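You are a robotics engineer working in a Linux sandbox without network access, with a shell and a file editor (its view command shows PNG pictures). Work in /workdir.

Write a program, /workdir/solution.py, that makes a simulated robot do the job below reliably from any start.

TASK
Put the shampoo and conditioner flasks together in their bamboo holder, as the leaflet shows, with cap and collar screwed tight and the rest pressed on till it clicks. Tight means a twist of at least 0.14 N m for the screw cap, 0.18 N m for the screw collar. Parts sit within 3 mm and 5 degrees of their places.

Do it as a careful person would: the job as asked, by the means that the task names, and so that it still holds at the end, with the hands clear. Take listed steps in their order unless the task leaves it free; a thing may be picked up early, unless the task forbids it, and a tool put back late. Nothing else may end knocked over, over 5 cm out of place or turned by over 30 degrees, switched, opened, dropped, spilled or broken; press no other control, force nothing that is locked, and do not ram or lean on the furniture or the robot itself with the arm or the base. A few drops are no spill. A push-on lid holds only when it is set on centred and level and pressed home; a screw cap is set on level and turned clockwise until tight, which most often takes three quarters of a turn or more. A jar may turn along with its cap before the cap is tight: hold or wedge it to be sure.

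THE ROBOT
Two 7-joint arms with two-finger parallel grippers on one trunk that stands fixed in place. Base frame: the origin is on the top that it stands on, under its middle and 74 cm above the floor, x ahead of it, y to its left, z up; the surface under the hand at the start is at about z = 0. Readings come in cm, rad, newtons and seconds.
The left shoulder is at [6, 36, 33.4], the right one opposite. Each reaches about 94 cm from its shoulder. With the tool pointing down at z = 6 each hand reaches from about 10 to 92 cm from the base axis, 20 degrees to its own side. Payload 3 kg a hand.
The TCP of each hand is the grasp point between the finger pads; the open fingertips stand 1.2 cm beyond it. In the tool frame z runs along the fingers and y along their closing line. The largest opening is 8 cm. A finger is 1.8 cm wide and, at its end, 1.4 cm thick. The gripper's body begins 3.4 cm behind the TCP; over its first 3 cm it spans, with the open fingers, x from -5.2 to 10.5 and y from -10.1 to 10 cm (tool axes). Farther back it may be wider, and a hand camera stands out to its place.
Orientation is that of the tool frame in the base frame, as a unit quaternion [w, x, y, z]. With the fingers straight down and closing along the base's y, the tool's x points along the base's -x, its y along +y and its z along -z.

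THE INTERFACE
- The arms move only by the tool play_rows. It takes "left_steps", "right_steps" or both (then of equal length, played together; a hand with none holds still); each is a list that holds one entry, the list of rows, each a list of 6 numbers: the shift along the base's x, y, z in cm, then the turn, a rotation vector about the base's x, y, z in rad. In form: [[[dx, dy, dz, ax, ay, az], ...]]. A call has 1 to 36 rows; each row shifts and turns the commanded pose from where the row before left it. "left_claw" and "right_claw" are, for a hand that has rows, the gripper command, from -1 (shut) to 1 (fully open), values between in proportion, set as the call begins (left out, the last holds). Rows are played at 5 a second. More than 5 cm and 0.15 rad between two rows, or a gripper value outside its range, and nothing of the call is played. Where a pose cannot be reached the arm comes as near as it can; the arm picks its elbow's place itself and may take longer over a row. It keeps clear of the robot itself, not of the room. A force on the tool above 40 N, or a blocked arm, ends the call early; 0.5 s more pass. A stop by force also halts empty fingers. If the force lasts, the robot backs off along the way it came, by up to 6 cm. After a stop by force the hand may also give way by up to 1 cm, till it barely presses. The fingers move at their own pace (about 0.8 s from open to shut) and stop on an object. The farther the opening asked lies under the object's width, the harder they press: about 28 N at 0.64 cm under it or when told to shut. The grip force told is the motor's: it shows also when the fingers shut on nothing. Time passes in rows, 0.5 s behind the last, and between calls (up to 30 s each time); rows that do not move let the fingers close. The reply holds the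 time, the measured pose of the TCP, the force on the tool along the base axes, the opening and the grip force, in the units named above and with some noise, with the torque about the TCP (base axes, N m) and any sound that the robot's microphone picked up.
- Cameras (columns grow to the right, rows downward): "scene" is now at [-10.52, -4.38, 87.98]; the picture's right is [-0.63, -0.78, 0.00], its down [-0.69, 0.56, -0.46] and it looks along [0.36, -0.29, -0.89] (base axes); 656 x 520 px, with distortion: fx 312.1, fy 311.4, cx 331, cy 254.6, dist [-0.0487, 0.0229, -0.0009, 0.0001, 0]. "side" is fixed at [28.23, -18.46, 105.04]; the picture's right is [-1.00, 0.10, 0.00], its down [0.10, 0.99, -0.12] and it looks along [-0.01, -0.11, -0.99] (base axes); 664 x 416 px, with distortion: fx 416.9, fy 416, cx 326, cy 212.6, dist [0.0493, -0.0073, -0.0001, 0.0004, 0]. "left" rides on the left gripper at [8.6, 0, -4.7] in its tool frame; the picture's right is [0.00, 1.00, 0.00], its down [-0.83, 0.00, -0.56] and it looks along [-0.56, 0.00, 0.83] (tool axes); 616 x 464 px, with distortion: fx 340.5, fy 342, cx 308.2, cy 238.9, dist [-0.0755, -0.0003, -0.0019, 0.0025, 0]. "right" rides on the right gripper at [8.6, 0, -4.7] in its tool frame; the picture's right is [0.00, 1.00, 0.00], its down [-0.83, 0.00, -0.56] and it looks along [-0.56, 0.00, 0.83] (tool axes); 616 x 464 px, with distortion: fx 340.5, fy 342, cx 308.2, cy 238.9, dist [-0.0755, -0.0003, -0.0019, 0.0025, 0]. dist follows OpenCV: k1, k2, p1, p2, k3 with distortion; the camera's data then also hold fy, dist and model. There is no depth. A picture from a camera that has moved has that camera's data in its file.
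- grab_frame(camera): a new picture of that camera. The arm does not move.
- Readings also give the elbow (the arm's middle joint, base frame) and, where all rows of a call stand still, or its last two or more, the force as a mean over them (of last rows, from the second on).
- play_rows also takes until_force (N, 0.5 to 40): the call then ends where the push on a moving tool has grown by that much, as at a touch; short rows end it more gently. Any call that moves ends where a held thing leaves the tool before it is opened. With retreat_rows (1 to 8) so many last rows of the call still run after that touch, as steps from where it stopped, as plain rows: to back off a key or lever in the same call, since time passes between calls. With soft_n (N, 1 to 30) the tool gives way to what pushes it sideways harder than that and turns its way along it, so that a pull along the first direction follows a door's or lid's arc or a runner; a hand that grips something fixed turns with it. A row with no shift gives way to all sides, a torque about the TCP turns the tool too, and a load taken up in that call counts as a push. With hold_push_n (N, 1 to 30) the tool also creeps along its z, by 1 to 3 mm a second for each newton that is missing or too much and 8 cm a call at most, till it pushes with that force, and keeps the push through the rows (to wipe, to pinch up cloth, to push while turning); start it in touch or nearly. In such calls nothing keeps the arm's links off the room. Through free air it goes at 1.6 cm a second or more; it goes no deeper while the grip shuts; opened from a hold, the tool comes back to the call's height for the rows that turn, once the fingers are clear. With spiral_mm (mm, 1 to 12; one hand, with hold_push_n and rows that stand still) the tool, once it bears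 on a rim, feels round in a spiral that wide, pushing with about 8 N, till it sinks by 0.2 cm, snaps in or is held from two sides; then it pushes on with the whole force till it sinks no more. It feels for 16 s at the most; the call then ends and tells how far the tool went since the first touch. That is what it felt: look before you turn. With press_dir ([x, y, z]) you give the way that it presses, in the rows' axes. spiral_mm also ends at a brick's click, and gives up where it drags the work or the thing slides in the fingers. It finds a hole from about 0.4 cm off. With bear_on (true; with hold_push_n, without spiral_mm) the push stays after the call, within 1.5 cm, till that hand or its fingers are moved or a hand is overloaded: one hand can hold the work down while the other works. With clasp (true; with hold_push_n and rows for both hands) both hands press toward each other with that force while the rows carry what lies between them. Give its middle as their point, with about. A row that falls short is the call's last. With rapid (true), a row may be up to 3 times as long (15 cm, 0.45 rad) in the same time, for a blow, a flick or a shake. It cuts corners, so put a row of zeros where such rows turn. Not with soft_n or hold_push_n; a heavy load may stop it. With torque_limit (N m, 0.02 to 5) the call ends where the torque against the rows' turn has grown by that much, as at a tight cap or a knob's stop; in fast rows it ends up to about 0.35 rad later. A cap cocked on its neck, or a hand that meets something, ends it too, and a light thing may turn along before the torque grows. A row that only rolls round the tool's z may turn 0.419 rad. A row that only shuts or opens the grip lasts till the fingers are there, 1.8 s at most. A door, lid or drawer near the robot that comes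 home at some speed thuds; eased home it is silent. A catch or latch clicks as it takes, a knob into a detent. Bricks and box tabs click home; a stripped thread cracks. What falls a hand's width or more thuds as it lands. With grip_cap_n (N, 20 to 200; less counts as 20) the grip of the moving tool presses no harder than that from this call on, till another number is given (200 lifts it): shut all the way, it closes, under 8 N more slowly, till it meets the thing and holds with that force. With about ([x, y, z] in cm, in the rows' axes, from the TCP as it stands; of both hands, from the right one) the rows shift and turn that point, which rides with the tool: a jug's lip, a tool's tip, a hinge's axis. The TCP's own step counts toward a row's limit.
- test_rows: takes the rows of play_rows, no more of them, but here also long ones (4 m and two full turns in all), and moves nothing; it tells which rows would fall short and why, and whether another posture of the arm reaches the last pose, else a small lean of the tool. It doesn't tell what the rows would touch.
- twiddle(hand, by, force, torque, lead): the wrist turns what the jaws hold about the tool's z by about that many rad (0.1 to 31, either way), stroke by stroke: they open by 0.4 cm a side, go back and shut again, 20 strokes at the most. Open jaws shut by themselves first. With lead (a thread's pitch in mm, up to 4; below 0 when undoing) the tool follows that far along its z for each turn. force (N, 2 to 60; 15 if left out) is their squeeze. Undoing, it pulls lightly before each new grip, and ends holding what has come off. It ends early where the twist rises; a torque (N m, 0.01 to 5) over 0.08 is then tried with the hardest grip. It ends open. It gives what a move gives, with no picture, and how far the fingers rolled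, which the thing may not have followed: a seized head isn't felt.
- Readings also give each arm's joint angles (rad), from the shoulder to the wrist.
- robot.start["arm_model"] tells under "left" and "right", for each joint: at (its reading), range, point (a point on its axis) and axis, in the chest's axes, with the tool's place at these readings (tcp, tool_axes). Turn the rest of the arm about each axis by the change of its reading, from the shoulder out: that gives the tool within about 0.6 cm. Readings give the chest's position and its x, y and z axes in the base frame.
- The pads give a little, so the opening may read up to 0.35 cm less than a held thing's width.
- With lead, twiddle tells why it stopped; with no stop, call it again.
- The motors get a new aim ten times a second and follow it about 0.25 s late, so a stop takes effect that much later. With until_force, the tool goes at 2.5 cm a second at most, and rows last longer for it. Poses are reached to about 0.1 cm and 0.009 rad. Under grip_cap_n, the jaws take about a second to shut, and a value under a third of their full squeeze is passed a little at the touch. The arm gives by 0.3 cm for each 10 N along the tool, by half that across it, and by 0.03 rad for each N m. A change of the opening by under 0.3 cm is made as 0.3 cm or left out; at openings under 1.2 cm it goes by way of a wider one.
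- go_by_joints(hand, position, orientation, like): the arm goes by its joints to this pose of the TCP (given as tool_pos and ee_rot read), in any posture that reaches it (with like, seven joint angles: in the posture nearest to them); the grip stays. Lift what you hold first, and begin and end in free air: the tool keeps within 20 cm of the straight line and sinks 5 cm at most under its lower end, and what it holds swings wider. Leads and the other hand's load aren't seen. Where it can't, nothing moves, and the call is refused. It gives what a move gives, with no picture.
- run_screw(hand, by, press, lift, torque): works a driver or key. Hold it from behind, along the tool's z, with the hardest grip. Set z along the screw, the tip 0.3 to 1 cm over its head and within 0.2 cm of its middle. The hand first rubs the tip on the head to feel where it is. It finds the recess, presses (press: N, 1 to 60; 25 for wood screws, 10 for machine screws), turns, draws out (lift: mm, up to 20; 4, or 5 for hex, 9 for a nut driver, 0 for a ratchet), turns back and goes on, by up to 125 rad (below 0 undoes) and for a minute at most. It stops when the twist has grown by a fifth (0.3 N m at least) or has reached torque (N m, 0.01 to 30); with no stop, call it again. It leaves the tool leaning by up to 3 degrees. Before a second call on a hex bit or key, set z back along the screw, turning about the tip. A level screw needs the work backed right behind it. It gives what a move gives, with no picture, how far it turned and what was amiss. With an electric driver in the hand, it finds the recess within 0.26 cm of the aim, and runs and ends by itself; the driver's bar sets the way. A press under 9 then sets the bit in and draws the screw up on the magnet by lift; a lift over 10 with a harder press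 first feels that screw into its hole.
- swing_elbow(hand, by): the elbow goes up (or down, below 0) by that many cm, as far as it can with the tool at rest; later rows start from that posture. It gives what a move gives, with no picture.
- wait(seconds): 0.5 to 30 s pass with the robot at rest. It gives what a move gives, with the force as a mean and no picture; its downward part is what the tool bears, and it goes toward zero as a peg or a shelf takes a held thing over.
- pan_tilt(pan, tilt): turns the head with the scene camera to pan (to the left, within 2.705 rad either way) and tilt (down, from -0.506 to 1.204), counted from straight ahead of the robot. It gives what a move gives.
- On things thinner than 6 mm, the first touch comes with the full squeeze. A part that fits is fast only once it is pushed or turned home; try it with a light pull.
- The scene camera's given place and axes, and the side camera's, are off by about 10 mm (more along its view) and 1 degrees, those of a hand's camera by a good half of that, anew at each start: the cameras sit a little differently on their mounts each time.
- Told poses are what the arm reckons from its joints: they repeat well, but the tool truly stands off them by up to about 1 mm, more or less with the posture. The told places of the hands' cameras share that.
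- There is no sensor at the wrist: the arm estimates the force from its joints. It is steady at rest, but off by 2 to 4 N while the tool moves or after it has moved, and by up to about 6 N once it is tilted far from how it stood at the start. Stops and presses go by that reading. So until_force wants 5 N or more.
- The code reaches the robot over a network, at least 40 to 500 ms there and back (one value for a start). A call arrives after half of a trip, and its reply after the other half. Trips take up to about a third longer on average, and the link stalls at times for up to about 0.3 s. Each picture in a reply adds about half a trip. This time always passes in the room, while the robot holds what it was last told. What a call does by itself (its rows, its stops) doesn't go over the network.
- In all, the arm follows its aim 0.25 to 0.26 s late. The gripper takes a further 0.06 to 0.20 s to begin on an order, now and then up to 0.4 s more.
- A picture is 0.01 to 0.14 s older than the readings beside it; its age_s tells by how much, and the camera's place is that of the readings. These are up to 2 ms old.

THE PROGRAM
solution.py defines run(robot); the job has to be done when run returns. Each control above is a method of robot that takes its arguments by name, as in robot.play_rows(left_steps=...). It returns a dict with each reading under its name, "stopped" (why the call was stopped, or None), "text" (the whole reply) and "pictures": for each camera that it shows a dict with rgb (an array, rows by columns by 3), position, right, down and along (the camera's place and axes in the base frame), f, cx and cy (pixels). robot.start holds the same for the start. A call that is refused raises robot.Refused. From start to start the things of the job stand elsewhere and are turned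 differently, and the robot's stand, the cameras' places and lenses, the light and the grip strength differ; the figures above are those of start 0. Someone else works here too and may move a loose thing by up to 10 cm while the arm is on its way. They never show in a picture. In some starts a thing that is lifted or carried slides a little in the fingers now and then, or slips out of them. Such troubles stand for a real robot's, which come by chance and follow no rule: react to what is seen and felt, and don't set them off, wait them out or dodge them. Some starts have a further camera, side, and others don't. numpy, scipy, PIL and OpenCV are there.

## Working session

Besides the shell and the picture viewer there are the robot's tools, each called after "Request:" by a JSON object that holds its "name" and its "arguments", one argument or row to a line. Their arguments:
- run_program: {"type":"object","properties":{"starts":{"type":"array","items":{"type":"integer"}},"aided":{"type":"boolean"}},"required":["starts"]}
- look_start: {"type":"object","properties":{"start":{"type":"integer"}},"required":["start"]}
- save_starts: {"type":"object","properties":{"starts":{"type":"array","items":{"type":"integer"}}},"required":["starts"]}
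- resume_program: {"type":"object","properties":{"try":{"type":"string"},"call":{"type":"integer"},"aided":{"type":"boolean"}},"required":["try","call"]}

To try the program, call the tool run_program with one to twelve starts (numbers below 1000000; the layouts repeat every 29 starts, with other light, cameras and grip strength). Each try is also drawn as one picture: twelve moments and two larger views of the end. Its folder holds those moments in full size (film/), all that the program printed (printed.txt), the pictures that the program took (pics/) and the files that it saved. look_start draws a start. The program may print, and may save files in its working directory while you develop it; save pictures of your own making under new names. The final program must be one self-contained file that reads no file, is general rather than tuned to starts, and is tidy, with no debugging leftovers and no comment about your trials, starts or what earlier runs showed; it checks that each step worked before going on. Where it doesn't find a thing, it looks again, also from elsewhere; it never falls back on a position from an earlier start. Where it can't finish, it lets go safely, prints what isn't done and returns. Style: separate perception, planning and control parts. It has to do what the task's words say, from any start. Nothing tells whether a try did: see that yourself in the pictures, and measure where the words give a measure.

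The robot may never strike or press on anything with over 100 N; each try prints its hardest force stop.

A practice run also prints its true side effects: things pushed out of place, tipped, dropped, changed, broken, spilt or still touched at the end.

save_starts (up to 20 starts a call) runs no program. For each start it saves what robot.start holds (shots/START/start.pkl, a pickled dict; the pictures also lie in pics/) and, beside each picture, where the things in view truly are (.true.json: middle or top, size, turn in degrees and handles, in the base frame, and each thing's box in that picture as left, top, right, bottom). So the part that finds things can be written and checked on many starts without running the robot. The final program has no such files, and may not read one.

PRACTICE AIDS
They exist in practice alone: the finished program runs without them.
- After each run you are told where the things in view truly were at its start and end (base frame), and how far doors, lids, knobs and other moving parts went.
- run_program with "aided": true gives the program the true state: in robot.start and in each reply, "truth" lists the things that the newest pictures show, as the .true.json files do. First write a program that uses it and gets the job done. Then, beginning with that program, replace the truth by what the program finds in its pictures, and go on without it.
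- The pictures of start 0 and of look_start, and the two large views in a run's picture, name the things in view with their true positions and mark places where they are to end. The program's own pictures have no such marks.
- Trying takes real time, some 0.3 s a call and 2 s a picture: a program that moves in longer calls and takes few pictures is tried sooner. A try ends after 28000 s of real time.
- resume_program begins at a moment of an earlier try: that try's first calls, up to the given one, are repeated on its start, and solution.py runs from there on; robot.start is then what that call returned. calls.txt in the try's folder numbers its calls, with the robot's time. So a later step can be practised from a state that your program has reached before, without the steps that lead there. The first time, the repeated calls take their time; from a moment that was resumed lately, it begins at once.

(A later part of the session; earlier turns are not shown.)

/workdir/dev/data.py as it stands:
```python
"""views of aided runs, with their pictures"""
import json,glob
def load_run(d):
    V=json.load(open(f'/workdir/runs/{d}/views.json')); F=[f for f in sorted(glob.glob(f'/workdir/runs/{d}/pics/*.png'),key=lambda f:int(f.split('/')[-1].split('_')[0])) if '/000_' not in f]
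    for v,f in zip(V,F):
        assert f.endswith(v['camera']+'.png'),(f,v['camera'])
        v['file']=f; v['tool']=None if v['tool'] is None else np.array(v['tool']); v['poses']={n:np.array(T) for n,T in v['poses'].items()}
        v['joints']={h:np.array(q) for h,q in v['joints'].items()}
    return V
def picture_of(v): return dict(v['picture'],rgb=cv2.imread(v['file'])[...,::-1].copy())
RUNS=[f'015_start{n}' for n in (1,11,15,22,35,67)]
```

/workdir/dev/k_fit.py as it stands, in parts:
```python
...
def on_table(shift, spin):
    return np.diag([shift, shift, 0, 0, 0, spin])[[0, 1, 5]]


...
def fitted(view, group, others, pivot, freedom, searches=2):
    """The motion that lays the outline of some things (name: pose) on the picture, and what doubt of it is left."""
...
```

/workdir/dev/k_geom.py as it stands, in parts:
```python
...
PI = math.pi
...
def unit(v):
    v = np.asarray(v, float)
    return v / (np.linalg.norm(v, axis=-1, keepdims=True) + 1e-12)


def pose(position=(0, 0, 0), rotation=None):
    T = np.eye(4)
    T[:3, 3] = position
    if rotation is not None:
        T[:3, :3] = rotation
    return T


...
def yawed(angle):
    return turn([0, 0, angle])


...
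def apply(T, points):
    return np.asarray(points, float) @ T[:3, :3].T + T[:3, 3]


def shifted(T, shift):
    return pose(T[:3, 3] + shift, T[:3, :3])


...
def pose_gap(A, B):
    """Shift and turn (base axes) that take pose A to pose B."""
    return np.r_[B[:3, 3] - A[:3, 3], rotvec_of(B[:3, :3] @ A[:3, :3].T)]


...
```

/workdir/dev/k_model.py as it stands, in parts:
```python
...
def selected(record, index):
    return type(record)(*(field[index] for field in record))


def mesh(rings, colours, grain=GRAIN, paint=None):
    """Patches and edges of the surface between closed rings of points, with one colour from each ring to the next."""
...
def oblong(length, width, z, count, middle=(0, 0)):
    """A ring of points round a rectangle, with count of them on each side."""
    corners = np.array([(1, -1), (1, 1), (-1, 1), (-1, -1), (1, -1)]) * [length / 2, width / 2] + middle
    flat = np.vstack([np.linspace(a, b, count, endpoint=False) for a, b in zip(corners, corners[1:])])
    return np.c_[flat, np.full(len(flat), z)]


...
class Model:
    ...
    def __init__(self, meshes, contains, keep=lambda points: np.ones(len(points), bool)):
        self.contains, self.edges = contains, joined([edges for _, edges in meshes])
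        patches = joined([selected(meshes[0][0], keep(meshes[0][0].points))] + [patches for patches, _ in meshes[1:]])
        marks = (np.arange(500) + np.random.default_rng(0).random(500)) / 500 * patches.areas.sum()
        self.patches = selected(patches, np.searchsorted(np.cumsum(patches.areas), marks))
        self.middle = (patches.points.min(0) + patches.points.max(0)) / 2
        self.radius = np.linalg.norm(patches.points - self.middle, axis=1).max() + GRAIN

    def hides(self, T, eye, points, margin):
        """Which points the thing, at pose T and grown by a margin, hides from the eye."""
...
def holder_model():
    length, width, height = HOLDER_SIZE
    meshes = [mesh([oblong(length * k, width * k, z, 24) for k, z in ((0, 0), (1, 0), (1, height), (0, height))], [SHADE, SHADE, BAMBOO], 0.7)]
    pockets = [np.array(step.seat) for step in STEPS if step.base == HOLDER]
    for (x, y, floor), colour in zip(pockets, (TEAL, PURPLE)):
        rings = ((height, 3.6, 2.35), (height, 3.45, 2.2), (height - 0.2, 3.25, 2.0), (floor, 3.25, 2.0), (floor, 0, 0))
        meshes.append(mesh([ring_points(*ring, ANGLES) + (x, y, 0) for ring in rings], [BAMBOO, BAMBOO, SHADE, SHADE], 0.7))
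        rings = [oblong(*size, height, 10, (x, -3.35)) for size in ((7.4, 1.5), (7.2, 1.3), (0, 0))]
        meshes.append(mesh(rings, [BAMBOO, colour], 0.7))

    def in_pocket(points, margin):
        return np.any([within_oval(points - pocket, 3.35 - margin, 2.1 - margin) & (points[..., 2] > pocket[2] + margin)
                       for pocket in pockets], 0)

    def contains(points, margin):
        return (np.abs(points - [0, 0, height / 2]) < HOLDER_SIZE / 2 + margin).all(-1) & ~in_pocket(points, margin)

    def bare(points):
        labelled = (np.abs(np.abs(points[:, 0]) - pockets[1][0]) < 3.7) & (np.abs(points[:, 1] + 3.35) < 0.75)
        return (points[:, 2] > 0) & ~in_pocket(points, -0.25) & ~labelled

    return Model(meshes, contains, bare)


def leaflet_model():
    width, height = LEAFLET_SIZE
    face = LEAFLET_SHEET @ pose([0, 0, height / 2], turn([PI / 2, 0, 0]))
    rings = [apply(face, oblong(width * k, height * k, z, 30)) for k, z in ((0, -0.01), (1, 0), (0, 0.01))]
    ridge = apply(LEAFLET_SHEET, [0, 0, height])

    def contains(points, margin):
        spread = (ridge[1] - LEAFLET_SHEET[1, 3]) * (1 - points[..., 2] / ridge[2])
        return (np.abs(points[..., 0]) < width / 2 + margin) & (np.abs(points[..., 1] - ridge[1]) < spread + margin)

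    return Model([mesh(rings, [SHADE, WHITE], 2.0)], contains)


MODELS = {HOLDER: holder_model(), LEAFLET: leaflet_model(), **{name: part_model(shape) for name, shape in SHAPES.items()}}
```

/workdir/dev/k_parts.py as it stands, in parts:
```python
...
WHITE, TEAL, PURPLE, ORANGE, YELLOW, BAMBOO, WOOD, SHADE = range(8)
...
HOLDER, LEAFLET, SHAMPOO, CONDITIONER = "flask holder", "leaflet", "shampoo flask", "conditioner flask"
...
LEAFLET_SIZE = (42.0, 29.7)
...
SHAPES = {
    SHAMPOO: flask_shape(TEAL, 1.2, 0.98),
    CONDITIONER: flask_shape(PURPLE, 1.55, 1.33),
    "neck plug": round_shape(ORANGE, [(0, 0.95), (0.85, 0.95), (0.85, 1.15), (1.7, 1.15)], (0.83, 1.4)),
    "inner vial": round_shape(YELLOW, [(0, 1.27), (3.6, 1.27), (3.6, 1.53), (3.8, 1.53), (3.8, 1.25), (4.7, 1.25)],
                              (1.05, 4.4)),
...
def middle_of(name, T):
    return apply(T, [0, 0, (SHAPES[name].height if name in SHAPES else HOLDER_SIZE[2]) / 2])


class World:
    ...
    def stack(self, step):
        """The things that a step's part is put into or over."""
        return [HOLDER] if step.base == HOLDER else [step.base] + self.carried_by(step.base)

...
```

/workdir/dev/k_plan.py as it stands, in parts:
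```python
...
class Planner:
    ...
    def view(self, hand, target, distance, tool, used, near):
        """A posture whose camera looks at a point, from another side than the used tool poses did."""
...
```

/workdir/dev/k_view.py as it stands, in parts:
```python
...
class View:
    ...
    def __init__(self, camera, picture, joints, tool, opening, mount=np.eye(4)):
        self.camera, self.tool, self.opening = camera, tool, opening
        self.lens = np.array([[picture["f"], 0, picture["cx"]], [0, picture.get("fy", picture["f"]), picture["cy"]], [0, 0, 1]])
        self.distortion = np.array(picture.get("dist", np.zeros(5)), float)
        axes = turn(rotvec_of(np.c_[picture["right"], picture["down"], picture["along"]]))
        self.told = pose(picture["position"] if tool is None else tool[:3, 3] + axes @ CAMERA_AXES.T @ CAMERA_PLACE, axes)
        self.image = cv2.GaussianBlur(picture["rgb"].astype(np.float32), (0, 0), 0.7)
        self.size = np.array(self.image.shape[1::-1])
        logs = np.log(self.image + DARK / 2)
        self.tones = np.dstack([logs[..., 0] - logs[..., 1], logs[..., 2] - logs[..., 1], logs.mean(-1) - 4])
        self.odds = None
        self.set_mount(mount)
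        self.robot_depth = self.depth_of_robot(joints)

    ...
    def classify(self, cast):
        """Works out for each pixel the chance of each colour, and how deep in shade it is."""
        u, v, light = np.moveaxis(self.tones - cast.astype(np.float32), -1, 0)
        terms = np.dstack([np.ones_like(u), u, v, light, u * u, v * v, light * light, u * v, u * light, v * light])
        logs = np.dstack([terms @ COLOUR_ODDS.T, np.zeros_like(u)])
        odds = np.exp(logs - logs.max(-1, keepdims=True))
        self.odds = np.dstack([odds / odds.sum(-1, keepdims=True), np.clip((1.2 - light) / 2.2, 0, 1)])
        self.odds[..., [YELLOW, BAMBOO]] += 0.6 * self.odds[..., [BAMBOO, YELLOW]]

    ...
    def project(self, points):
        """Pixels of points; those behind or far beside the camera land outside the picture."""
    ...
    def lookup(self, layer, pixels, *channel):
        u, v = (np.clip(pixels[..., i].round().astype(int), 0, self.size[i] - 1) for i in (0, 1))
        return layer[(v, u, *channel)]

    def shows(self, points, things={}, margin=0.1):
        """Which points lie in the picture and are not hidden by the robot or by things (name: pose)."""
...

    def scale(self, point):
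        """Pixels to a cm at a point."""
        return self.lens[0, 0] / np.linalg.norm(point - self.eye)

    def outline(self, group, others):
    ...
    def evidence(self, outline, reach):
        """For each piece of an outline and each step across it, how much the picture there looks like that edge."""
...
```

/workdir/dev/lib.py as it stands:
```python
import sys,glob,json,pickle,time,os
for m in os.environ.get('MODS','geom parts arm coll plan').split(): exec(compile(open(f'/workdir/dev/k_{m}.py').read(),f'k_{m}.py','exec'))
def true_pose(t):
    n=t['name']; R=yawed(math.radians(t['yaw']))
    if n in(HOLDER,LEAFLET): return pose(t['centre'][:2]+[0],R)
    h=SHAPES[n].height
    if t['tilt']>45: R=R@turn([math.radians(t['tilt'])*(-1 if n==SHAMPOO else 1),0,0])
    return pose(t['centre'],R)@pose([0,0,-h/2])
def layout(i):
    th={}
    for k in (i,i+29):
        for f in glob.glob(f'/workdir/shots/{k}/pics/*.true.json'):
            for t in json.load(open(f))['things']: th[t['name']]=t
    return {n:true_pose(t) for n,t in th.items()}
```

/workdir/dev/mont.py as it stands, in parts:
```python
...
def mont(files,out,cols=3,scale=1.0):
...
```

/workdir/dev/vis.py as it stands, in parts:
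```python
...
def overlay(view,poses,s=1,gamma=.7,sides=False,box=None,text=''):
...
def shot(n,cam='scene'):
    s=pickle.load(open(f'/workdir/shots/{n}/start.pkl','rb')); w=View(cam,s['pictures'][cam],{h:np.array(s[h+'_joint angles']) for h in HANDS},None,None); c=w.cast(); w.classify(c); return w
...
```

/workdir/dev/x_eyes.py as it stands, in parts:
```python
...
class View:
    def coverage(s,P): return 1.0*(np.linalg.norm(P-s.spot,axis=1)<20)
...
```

View /tmp/m1.png

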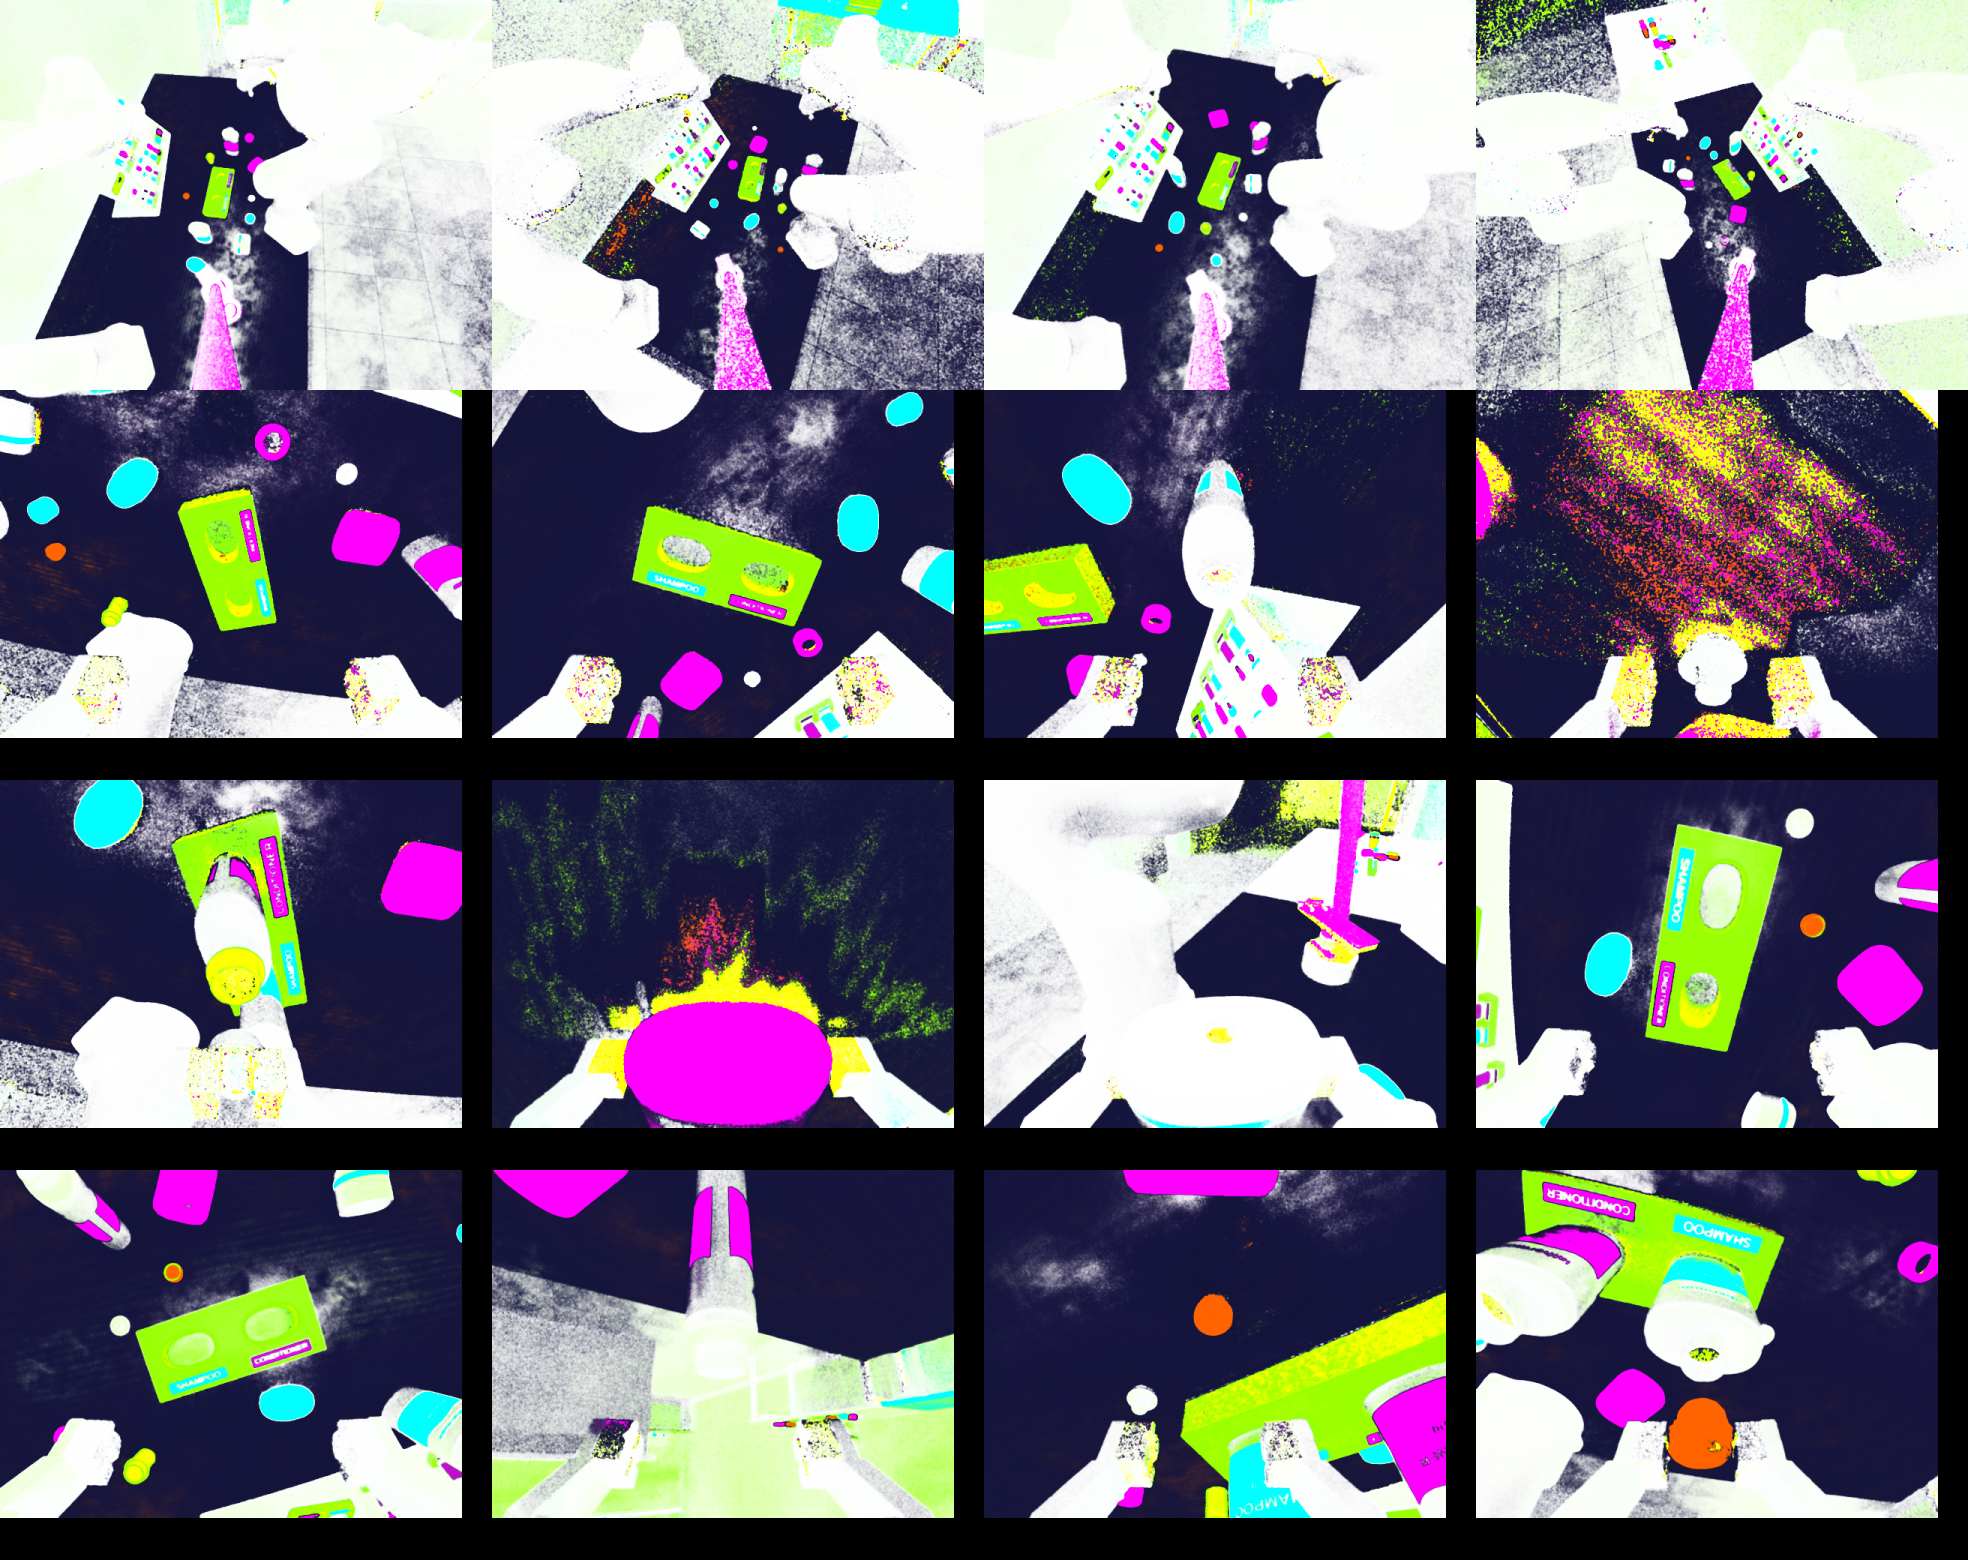

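```bash
cd /workdir; python3 - <<'E'
s=open('dev/k_model.py').read()
s=s.replace("[SHADE, SHADE, BAMBOO], 0.7)]","[BAMBOO] * 3, 0.7)]").replace("[BAMBOO, BAMBOO, SHADE, SHADE], 0.7))","[BAMBOO] * 4, 0.7))").replace("mesh(rings, [SHADE, WHITE], 2.0)","mesh(rings, [WHITE, WHITE], 2.0)")
s=s.replace('''        self.patches = selected(patches, np.searchsorted(np.cumsum(patches.areas), marks))
''','''        self.patches = selected(patches, np.random.default_rng(0).permutation(np.searchsorted(np.cumsum(patches.areas), marks)))
        self.colours = np.argsort(-np.bincount(self.patches.colours))[:len(set(self.patches.colours))]
''')
open('dev/k_model.py','w').write(s)
s=open('dev/k_view.py').read()
s=s.replace('''        self.odds = np.dstack([odds / odds.sum(-1, keepdims=True), np.clip((1.2 - light) / 2.2, 0, 1)])
''','''        self.lit = np.clip((light + 1.7) / 0.5, 0, 1)
        self.odds = np.dstack([odds * (self.lit / odds.sum(-1))[..., None], np.clip((1.2 - light) / 2.2, 0, 1)])
''').replace("        self.odds = None\n","        self.odds = self.lit = None\n")
s=s.replace('''    def scale(self, point):''','''    def coverage(self, points):
        """How surely a small part at each of these points would have been noticed."""
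        return (self.scale(points) > 6) * np.mean([self.shows(points + 1.5 * yawed(k * PI / 2)[0], self.things) for k in range(4)], 0) ** 2

    def level_points(self, pixels, height):
        """Where the rays through pixels meet a level plane; far off for those that don't."""
        rays = self.rays(pixels)
        return self.eye + rays * np.abs(self.eye[2] - height) / np.maximum(rays[:, 2:] * np.sign(height - self.eye[2]), 0.01)

    def scale(self, point):''').replace("np.linalg.norm(point - self.eye)\n","np.linalg.norm(point - self.eye, axis=-1)\n")
s=s.replace("        self.odds = self.lit = None\n","        self.odds, self.lit, self.things = None, None, {}\n")
open('dev/k_view.py','w').write(s)
E
cat > dev/k_see.py <<'E'


# --------------------------------------------------------------------------
# Perception: finding things, and checking that they are where they should be
# --------------------------------------------------------------------------

WORK_AREA = np.array([(-12, -75), (90, 75)])
FOUND = 0.55        # least quality of a thing that is newly found
PRESENT = 0.35      # least quality of one that is where it was expected

Support = namedtuple("Support", "seen fill edges spill quality")


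def unexplained(view, things):
    """The colour odds of a picture, without what the robot and the known things account for."""
    odds = view.odds * (view.fingers == 0)[..., None]
    odds[np.isfinite(view.robot_depth[:view.size[1], :view.size[0]]), WHITE] = 0
    for name, T in things.items():
        model = MODELS[name]
        for colour in range(WOOD) if name == LEAFLET else model.colours:
            points = model.patches.points if name == LEAFLET else model.patches.points[model.patches.colours == colour]
            points = apply(T, np.vstack([points, leaflet_foot()]) if name == LEAFLET else points)
            mask = np.zeros(view.size[::-1], np.uint8)
            view.fill(mask, points)
            grown = cv2.dilate(mask, np.ones((2 * min(12, int(0.6 * view.scale(points.mean(0)))) + 3,) * 2, np.uint8)) > 0
            for channel in (YELLOW, BAMBOO) if colour in (YELLOW, BAMBOO) else (colour,):
                odds[grown, channel] = 0
    return odds


def leaflet_foot():
    return oblong(LEAFLET_SIZE[0], 26, 0, 8, (0, 3.5))


def printed(view, odds):
    """Odds in which only paper with fine print counts as white."""
    light = view.tones[..., 2]
    busy = cv2.blur(np.minimum(np.abs(light - cv2.GaussianBlur(light, (0, 0), 2.5)), 0.12), (17, 17))
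    odds = odds.copy()
    odds[..., WHITE] = np.clip((busy - 0.025) / 0.02, 0, 1) * (cv2.blur(odds[..., WOOD], (9, 9)) < 0.4)
    odds[np.isfinite(view.robot_depth[:view.size[1], :view.size[0]]), WHITE] = 0.3
    return odds


def support(view, name, T, others, odds):
    """How well a picture bears out that a thing is at a pose."""
    model, others = MODELS[name], {other: X for other, X in others.items() if other != name}
    points = apply(T, model.patches.points)
    area = np.maximum(0, (unit(view.eye - points) * (model.patches.normals @ T[:3, :3].T)).sum(1))
    area[area > 0] *= ~model.hides(T, view.eye, points[area > 0], -0.03)
    pixels = view.project(points)
    seen = area * view.shows(points, others) * view.lookup(view.lit, pixels)
    outline = view.outline({name: T}, others)
    rim = selected(outline, (outline.colours < 0).any(1))
    if seen.sum() < 1 or len(rim.points) < 4:
        return Support(0, 0, 0, 0, 0)
    shares = np.bincount(model.patches.colours, seen)
    fills = np.bincount(model.patches.colours, seen * view.lookup(odds, pixels, model.patches.colours)) / np.maximum(shares, 1e-6)
    fill = min(1, np.average(fills, weights=np.sqrt(shares) * (shares > 1.5)) if shares.max() > 1.5 else 0)
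    edges = np.average(view.evidence(rim, 1)[1].max(1), weights=rim.lengths)
    beyond = rim.pixels + rim.normals * np.where(rim.colours[:, :1] < 0, -1, 1) * (2.5 + 0.25 * view.scale(T[:3, 3]))
    clear = view.shows(view.eye + view.rays(beyond) * 300 / 300 * np.linalg.norm(rim.points - view.eye, axis=1)[:, None] * 2, {}, 0) | True
    hull = cv2.convexHull(pixels.astype(np.float32))
    outside = np.array([cv2.pointPolygonTest(hull, (float(u), float(v)), False) < 0 for u, v in beyond])
    spill = (view.lookup(odds, beyond, rim.colours.max(1)) * rim.lengths * outside).sum() / max(1, rim.lengths @ outside)
    return Support(seen.sum() / area.sum(), fill, edges, spill, fill * min(1, 0.3 + 1.5 * edges) * (1 - 0.8 * min(1, spill)))


def resting_poses(name):
    """The poses, turned this way and that, in which a thing can rest at the origin."""
    if name not in SHAPES:
        return [[pose(rotation=yawed(k * PI / 12)) for k in range(24)]]
    shape = SHAPES[name]
    turns = [range(24) if 0 < rest.tilt < PI else range(1 if shape.round else 12) for rest in shape.rests]
    return [[pose(rotation=yawed(k * PI / 12)) @ rest.pose for k in ks] for rest, ks in zip(shape.rests, turns)]


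def key_colour(name):
    return MODELS[name].colours[-1] if name in (SHAMPOO, CONDITIONER) else MODELS[name].colours[0]


def seeds(view, name, odds):
    """Pixels in the middle of patches of a thing's colour that are not too broad for it."""
    model = MODELS[name]
    mask = (cv2.GaussianBlur(odds[..., key_colour(name)], (0, 0), 1.0) > 0.5).astype(np.uint8)
    depth = cv2.distanceTransform(mask, cv2.DIST_L2, 3)
    rows, columns = np.nonzero((depth > 1.3) & (depth == cv2.dilate(depth, np.ones((7, 7), np.uint8))))
    pixels, found = np.c_[columns, rows][np.argsort(-depth[rows, columns])], []
    if not len(pixels):
        return []
    for pixel, point in zip(pixels, view.level_points(pixels, min(model.middle[2], view.eye[2] / 2))):
        size, breadth = model.radius * view.scale(point), depth[pixel[1], pixel[0]]
        if (WORK_AREA[0] < point[:2]).all() and (point[:2] < WORK_AREA[1]).all() and 0.04 * size < breadth < 1.1 * size:
            if all(np.linalg.norm(pixel - other) > 0.7 * size for other in found):
                found.append(pixel)
    return found[:10]


def guesses(view, name, odds, seed, poses):
    """For each of some resting poses, the place near a pixel where it matches the colours best: (score, pose)."""
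    model, key, found = MODELS[name], key_colour(name), []
    patches = selected(model.patches, slice(200))
    grid = np.stack(np.meshgrid(*[np.linspace(-0.75, 0.75, 11)] * 2), -1).reshape(-1, 2)
    for rest in poses:
        anchor = apply(rest, patches.points[patches.colours == key].mean(0))
        T = shifted(rest, view.level_points([seed], anchor[2])[0] - anchor)
        points = apply(T, patches.points)
        area = (unit(view.eye - points) * (patches.normals @ T[:3, :3].T)).sum(1)
        pixels, front = view.project(points), area > 0.15
        if front.sum() < 10:
            continue
        weights = area[front] / np.sqrt(np.bincount(patches.colours[front], area[front]))[patches.colours[front]]
        hull = cv2.convexHull(pixels.astype(np.float32))[:, 0]
        lengths = np.r_[0, np.cumsum(np.linalg.norm(np.roll(hull, -1, 0) - hull, axis=1))]
        halo = np.c_[[np.interp(np.arange(24) / 24, lengths / lengths[-1], np.r_[hull[:, i], hull[0, i]]) for i in (0, 1)]].T
        size = model.radius * view.scale(anchor + T[:3, 3] - rest[:3, 3])
        halo += unit(halo - halo.mean(0)) * (2 + 0.18 * size)
        shifts = grid * size
        scores = view.lookup(odds, pixels[front] + shifts[:, None], patches.colours[front]) @ weights / weights.sum()
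        scores -= 0.7 * view.lookup(odds, halo + shifts[:, None], model.colours[0]).mean(1)
        found.append((scores.max(), shifted(rest, view.level_points([seed + shifts[scores.argmax()]], anchor[2])[0] - anchor)))
    return sorted(found, key=lambda guess: -guess[0])


def detected(view, name, others):
    """The pose at which a picture best shows a thing at rest on the table, and its support; or None."""
    odds, candidates, best = unexplained(view, others), [], None
    marks = printed(view, odds) if name == LEAFLET and view.tool is None else odds
    for seed in seeds(view, name, marks):
        for poses in resting_poses(name):
            candidates += guesses(view, name, marks, seed, poses)[:3]
    radius = MODELS[name].radius
    for score, T in sorted(candidates, key=lambda guess: -guess[0])[:10]:
        if score > 0.3:
            T = fitted(view, {name: T}, others, middle_of(name, T), on_table(0.15 + radius / 10, 0.15))[0] @ T
            backing = support(view, name, T, others, marks)
            if backing.seen > 0.55 and (best is None or backing.quality > best[1].quality):
                best = T, backing
    return best
E
cat > dev/t_det.py <<'E'
exec(open('/workdir/dev/vis.py').read())
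ims=[]
def show(name,w,P,tag,others={}):
    t=time.time(); r=detected(w,name,others); t=time.time()-t
    if r is None: print(tag,name,'NONE',round(t,1)); return
    g=pose_gap(P[name],r[0]); print(tag,name,g[[0,1,5]].round(2),np.round(r[1],2),round(t,1),'' if np.linalg.norm(g[:2])<4 and abs(g[5])<.15 else 'BAD'); return r[0]
for n in range(31):
    w=shot(n); P=layout(n%29); T=show(LEAFLET,w,P,n); H=show(HOLDER,w,P,n,{} if T is None else {LEAFLET:T})
    im=overlay(w,{k:X for k,X in((LEAFLET,T),(HOLDER,H)) if X is not None},text=str(n)); im[...,2]=np.maximum(im[...,2]*.6,255*printed(w,w.odds)[...,0]); ims.append(im)
mont(ims[:30],'/tmp/m1.png',6,.5)
E
python3 dev/t_det.py
```

```text
0 leaflet [ 0.79  0.09 -0.01] [0.72 0.98 0.54 0.45 0.63] 0.2 
0 flask holder [ 0.8  -0.17 -0.01] [1.   0.68 0.52 0.   0.68] 0.3 
1 leaflet [0.97 0.47 0.02] [0.8  1.   0.56 0.37 0.7 ] 0.2 
1 flask holder [ 1.56 -0.15  0.01] [1.   0.66 0.46 0.   0.66] 0.1 
2 leaflet [-3.08  1.32 -0.  ] [1.   0.99 0.47 0.45 0.63] 0.2 
2 flask holder [ 0.79 -0.95  3.13] [0.73 0.42 0.25 0.   0.28] 0.1 BAD
3 leaflet [-2.63 -0.37 -0.01] [0.98 1.   0.51 0.42 0.66] 0.2 
3 flask holder [-2.33 -0.07 -0.  ] [1.   0.67 0.51 0.   0.67] 0.2 
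4 leaflet [-1.44 -1.05 -0.01] [0.81 1.   0.5  0.36 0.71] 0.2 
4 flask holder [-1.17 -1.25 -0.  ] [1.   0.57 0.4  0.02 0.5 ] 0.1 
5 leaflet [ 0.62 -1.97  0.  ] [0.96 0.99 0.56 0.41 0.67] 0.2 
5 flask holder [ 0.97 -2.32  0.  ] [1.   0.67 0.48 0.   0.67] 0.1 
6 leaflet [-0.24 -0.11 -0.01] [0.95 0.98 0.48 0.52 0.57] 0.2 
6 flask holder [ 0.05 -0.86  0.01] [1.   0.68 0.55 0.   0.68] 0.2 
7 leaflet [-0.34  1.11 -0.01] [0.93 0.97 0.53 0.46 0.61] 0.2 
7 flask holder [-0.01  0.39 -0.01] [1.   0.65 0.52 0.   0.65] 0.3 
8 leaflet [-0.67 -1.8  -0.02] [0.97 1.   0.52 0.47 0.62] 0.2 
8 flask holder [-0.49 -1.15 -0.02] [1.   0.63 0.49 0.01 0.63] 0.2 
9 leaflet [-0.87 -0.49  0.03] [1.   0.98 0.48 0.52 0.57] 0.2 
9 flask holder [-0.43  0.07  0.  ] [1.   0.67 0.49 0.   0.67] 0.3 
10 leaflet [ 1.17  2.25 -0.01] [0.98 0.96 0.53 0.42 0.64] 0.2 
10 flask holder [1.4  1.16 0.02] [1.   0.71 0.52 0.   0.71] 0.2 
11 leaflet [-2.78  2.58  0.01] [0.94 0.99 0.52 0.46 0.62] 0.2 
11 flask holder [-2.34  9.82  1.72] [0.89 0.2  0.18 0.01 0.11] 0.1 BAD
12 leaflet [-1.73 -0.01  0.01] [0.96 0.99 0.53 0.45 0.63] 0.2 
12 flask holder [-1.63 -0.22  0.  ] [1.   0.69 0.54 0.   0.69] 0.3 
13 leaflet [-1.93 -0.99  0.  ] [0.9  1.   0.56 0.38 0.7 ] 0.2 
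13 flask holder [-1.79 -0.93 -0.  ] [1.   0.74 0.5  0.   0.74] 0.2 
14 leaflet [ 0.02  0.98 -0.  ] [0.91 0.98 0.52 0.53 0.56] 0.2 
14 flask holder [0.45 0.36 0.02] [1.   0.71 0.49 0.   0.71] 0.3 
15 leaflet [-0.31 -2.5  -0.04] [0.91 1.   0.55 0.43 0.65] 0.2 
15 flask holder [-0.38 -1.98 -0.03] [1.   0.65 0.49 0.   0.65] 0.2 
16 leaflet [1.56 1.05 0.01] [0.93 0.98 0.54 0.47 0.61] 0.2 
16 flask holder [ 1.39  1.33 -0.01] [1.   0.69 0.47 0.   0.69] 0.1 
17 leaflet [ 0.8  -0.38 -0.01] [0.72 0.98 0.55 0.45 0.63] 0.2 
17 flask holder [ 0.89 -1.    0.01] [1.   0.69 0.53 0.   0.69] 0.2 
18 leaflet [-0.24 -0.31  0.02] [1.   0.99 0.53 0.5  0.59] 0.2 
18 flask holder [-0.06  0.18  0.01] [1.   0.68 0.5  0.   0.68] 0.3 
19 leaflet [ 0.79  2.36 -0.01] [0.89 0.98 0.53 0.42 0.65] 0.2 
19 flask holder [0.96 1.34 0.01] [1.   0.68 0.51 0.01 0.67] 0.3 
20 leaflet [ 1.81 -0.68  0.  ] [0.9  0.99 0.46 0.42 0.65] 0.2 
20 flask holder [ 1.88  0.48 -0.01] [1.   0.62 0.46 0.01 0.61] 0.3 
21 leaflet [-0.59  0.8   0.01] [0.73 0.96 0.54 0.37 0.68] 0.2 
21 flask holder [-0.78  0.63 -0.  ] [1.   0.59 0.43 0.   0.56] 0.2 
22 leaflet [0.45 0.61 0.  ] [0.97 1.   0.52 0.47 0.62] 0.2 
22 flask holder [0.2  0.34 0.01] [1.   0.64 0.44 0.   0.62] 0.2 
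23 leaflet [ 0.6   1.84 -0.01] [0.96 0.99 0.56 0.48 0.61] 0.2 
23 flask holder [0.25 1.46 0.02] [1.   0.7  0.48 0.   0.7 ] 0.2 
24 leaflet [-0.45 -0.04 -0.02] [0.87 0.99 0.54 0.43 0.65] 0.2 
24 flask holder [-0.42 -0.29 -0.  ] [1.   0.58 0.43 0.   0.55] 0.3 
25 leaflet [-0.06 -1.6  -0.  ] [0.98 0.98 0.54 0.44 0.63] 0.2 
25 flask holder [ 0.16 -1.85 -0.01] [1.   0.67 0.45 0.   0.65] 0.3 
26 leaflet [ 3.6  -0.26  0.01] [0.87 0.98 0.49 0.49 0.59] 0.2 
26 flask holder [ 1.94  0.69 -0.02] [1.   0.7  0.45 0.01 0.68] 0.1 
27 leaflet [ 3.94 -0.47 -0.02] [0.87 0.98 0.42 0.54 0.51] 0.2 
27 flask holder [ 2.72 -0.4  -0.02] [1.   0.6  0.43 0.   0.57] 0.2 
28 leaflet [-0.06 -0.02  0.01] [0.94 0.99 0.56 0.43 0.64] 0.2 
28 flask holder [-0.01  0.08 -0.01] [1.   0.69 0.5  0.   0.69] 0.3 
29 leaflet [-0.86  2.35  0.01] [0.83 0.98 0.56 0.4  0.66] 0.2 
29 flask holder [-0.67  2.3  -0.01] [1.   0.61 0.47 0.   0.61] 0.2 
30 leaflet [ 1.65  1.   -0.02] [0.85 0.98 0.55 0.41 0.66] 0.2 
30 flask holder [1.56 0.24 0.  ] [1.   0.68 0.47 0.   0.68] 0.1 
```

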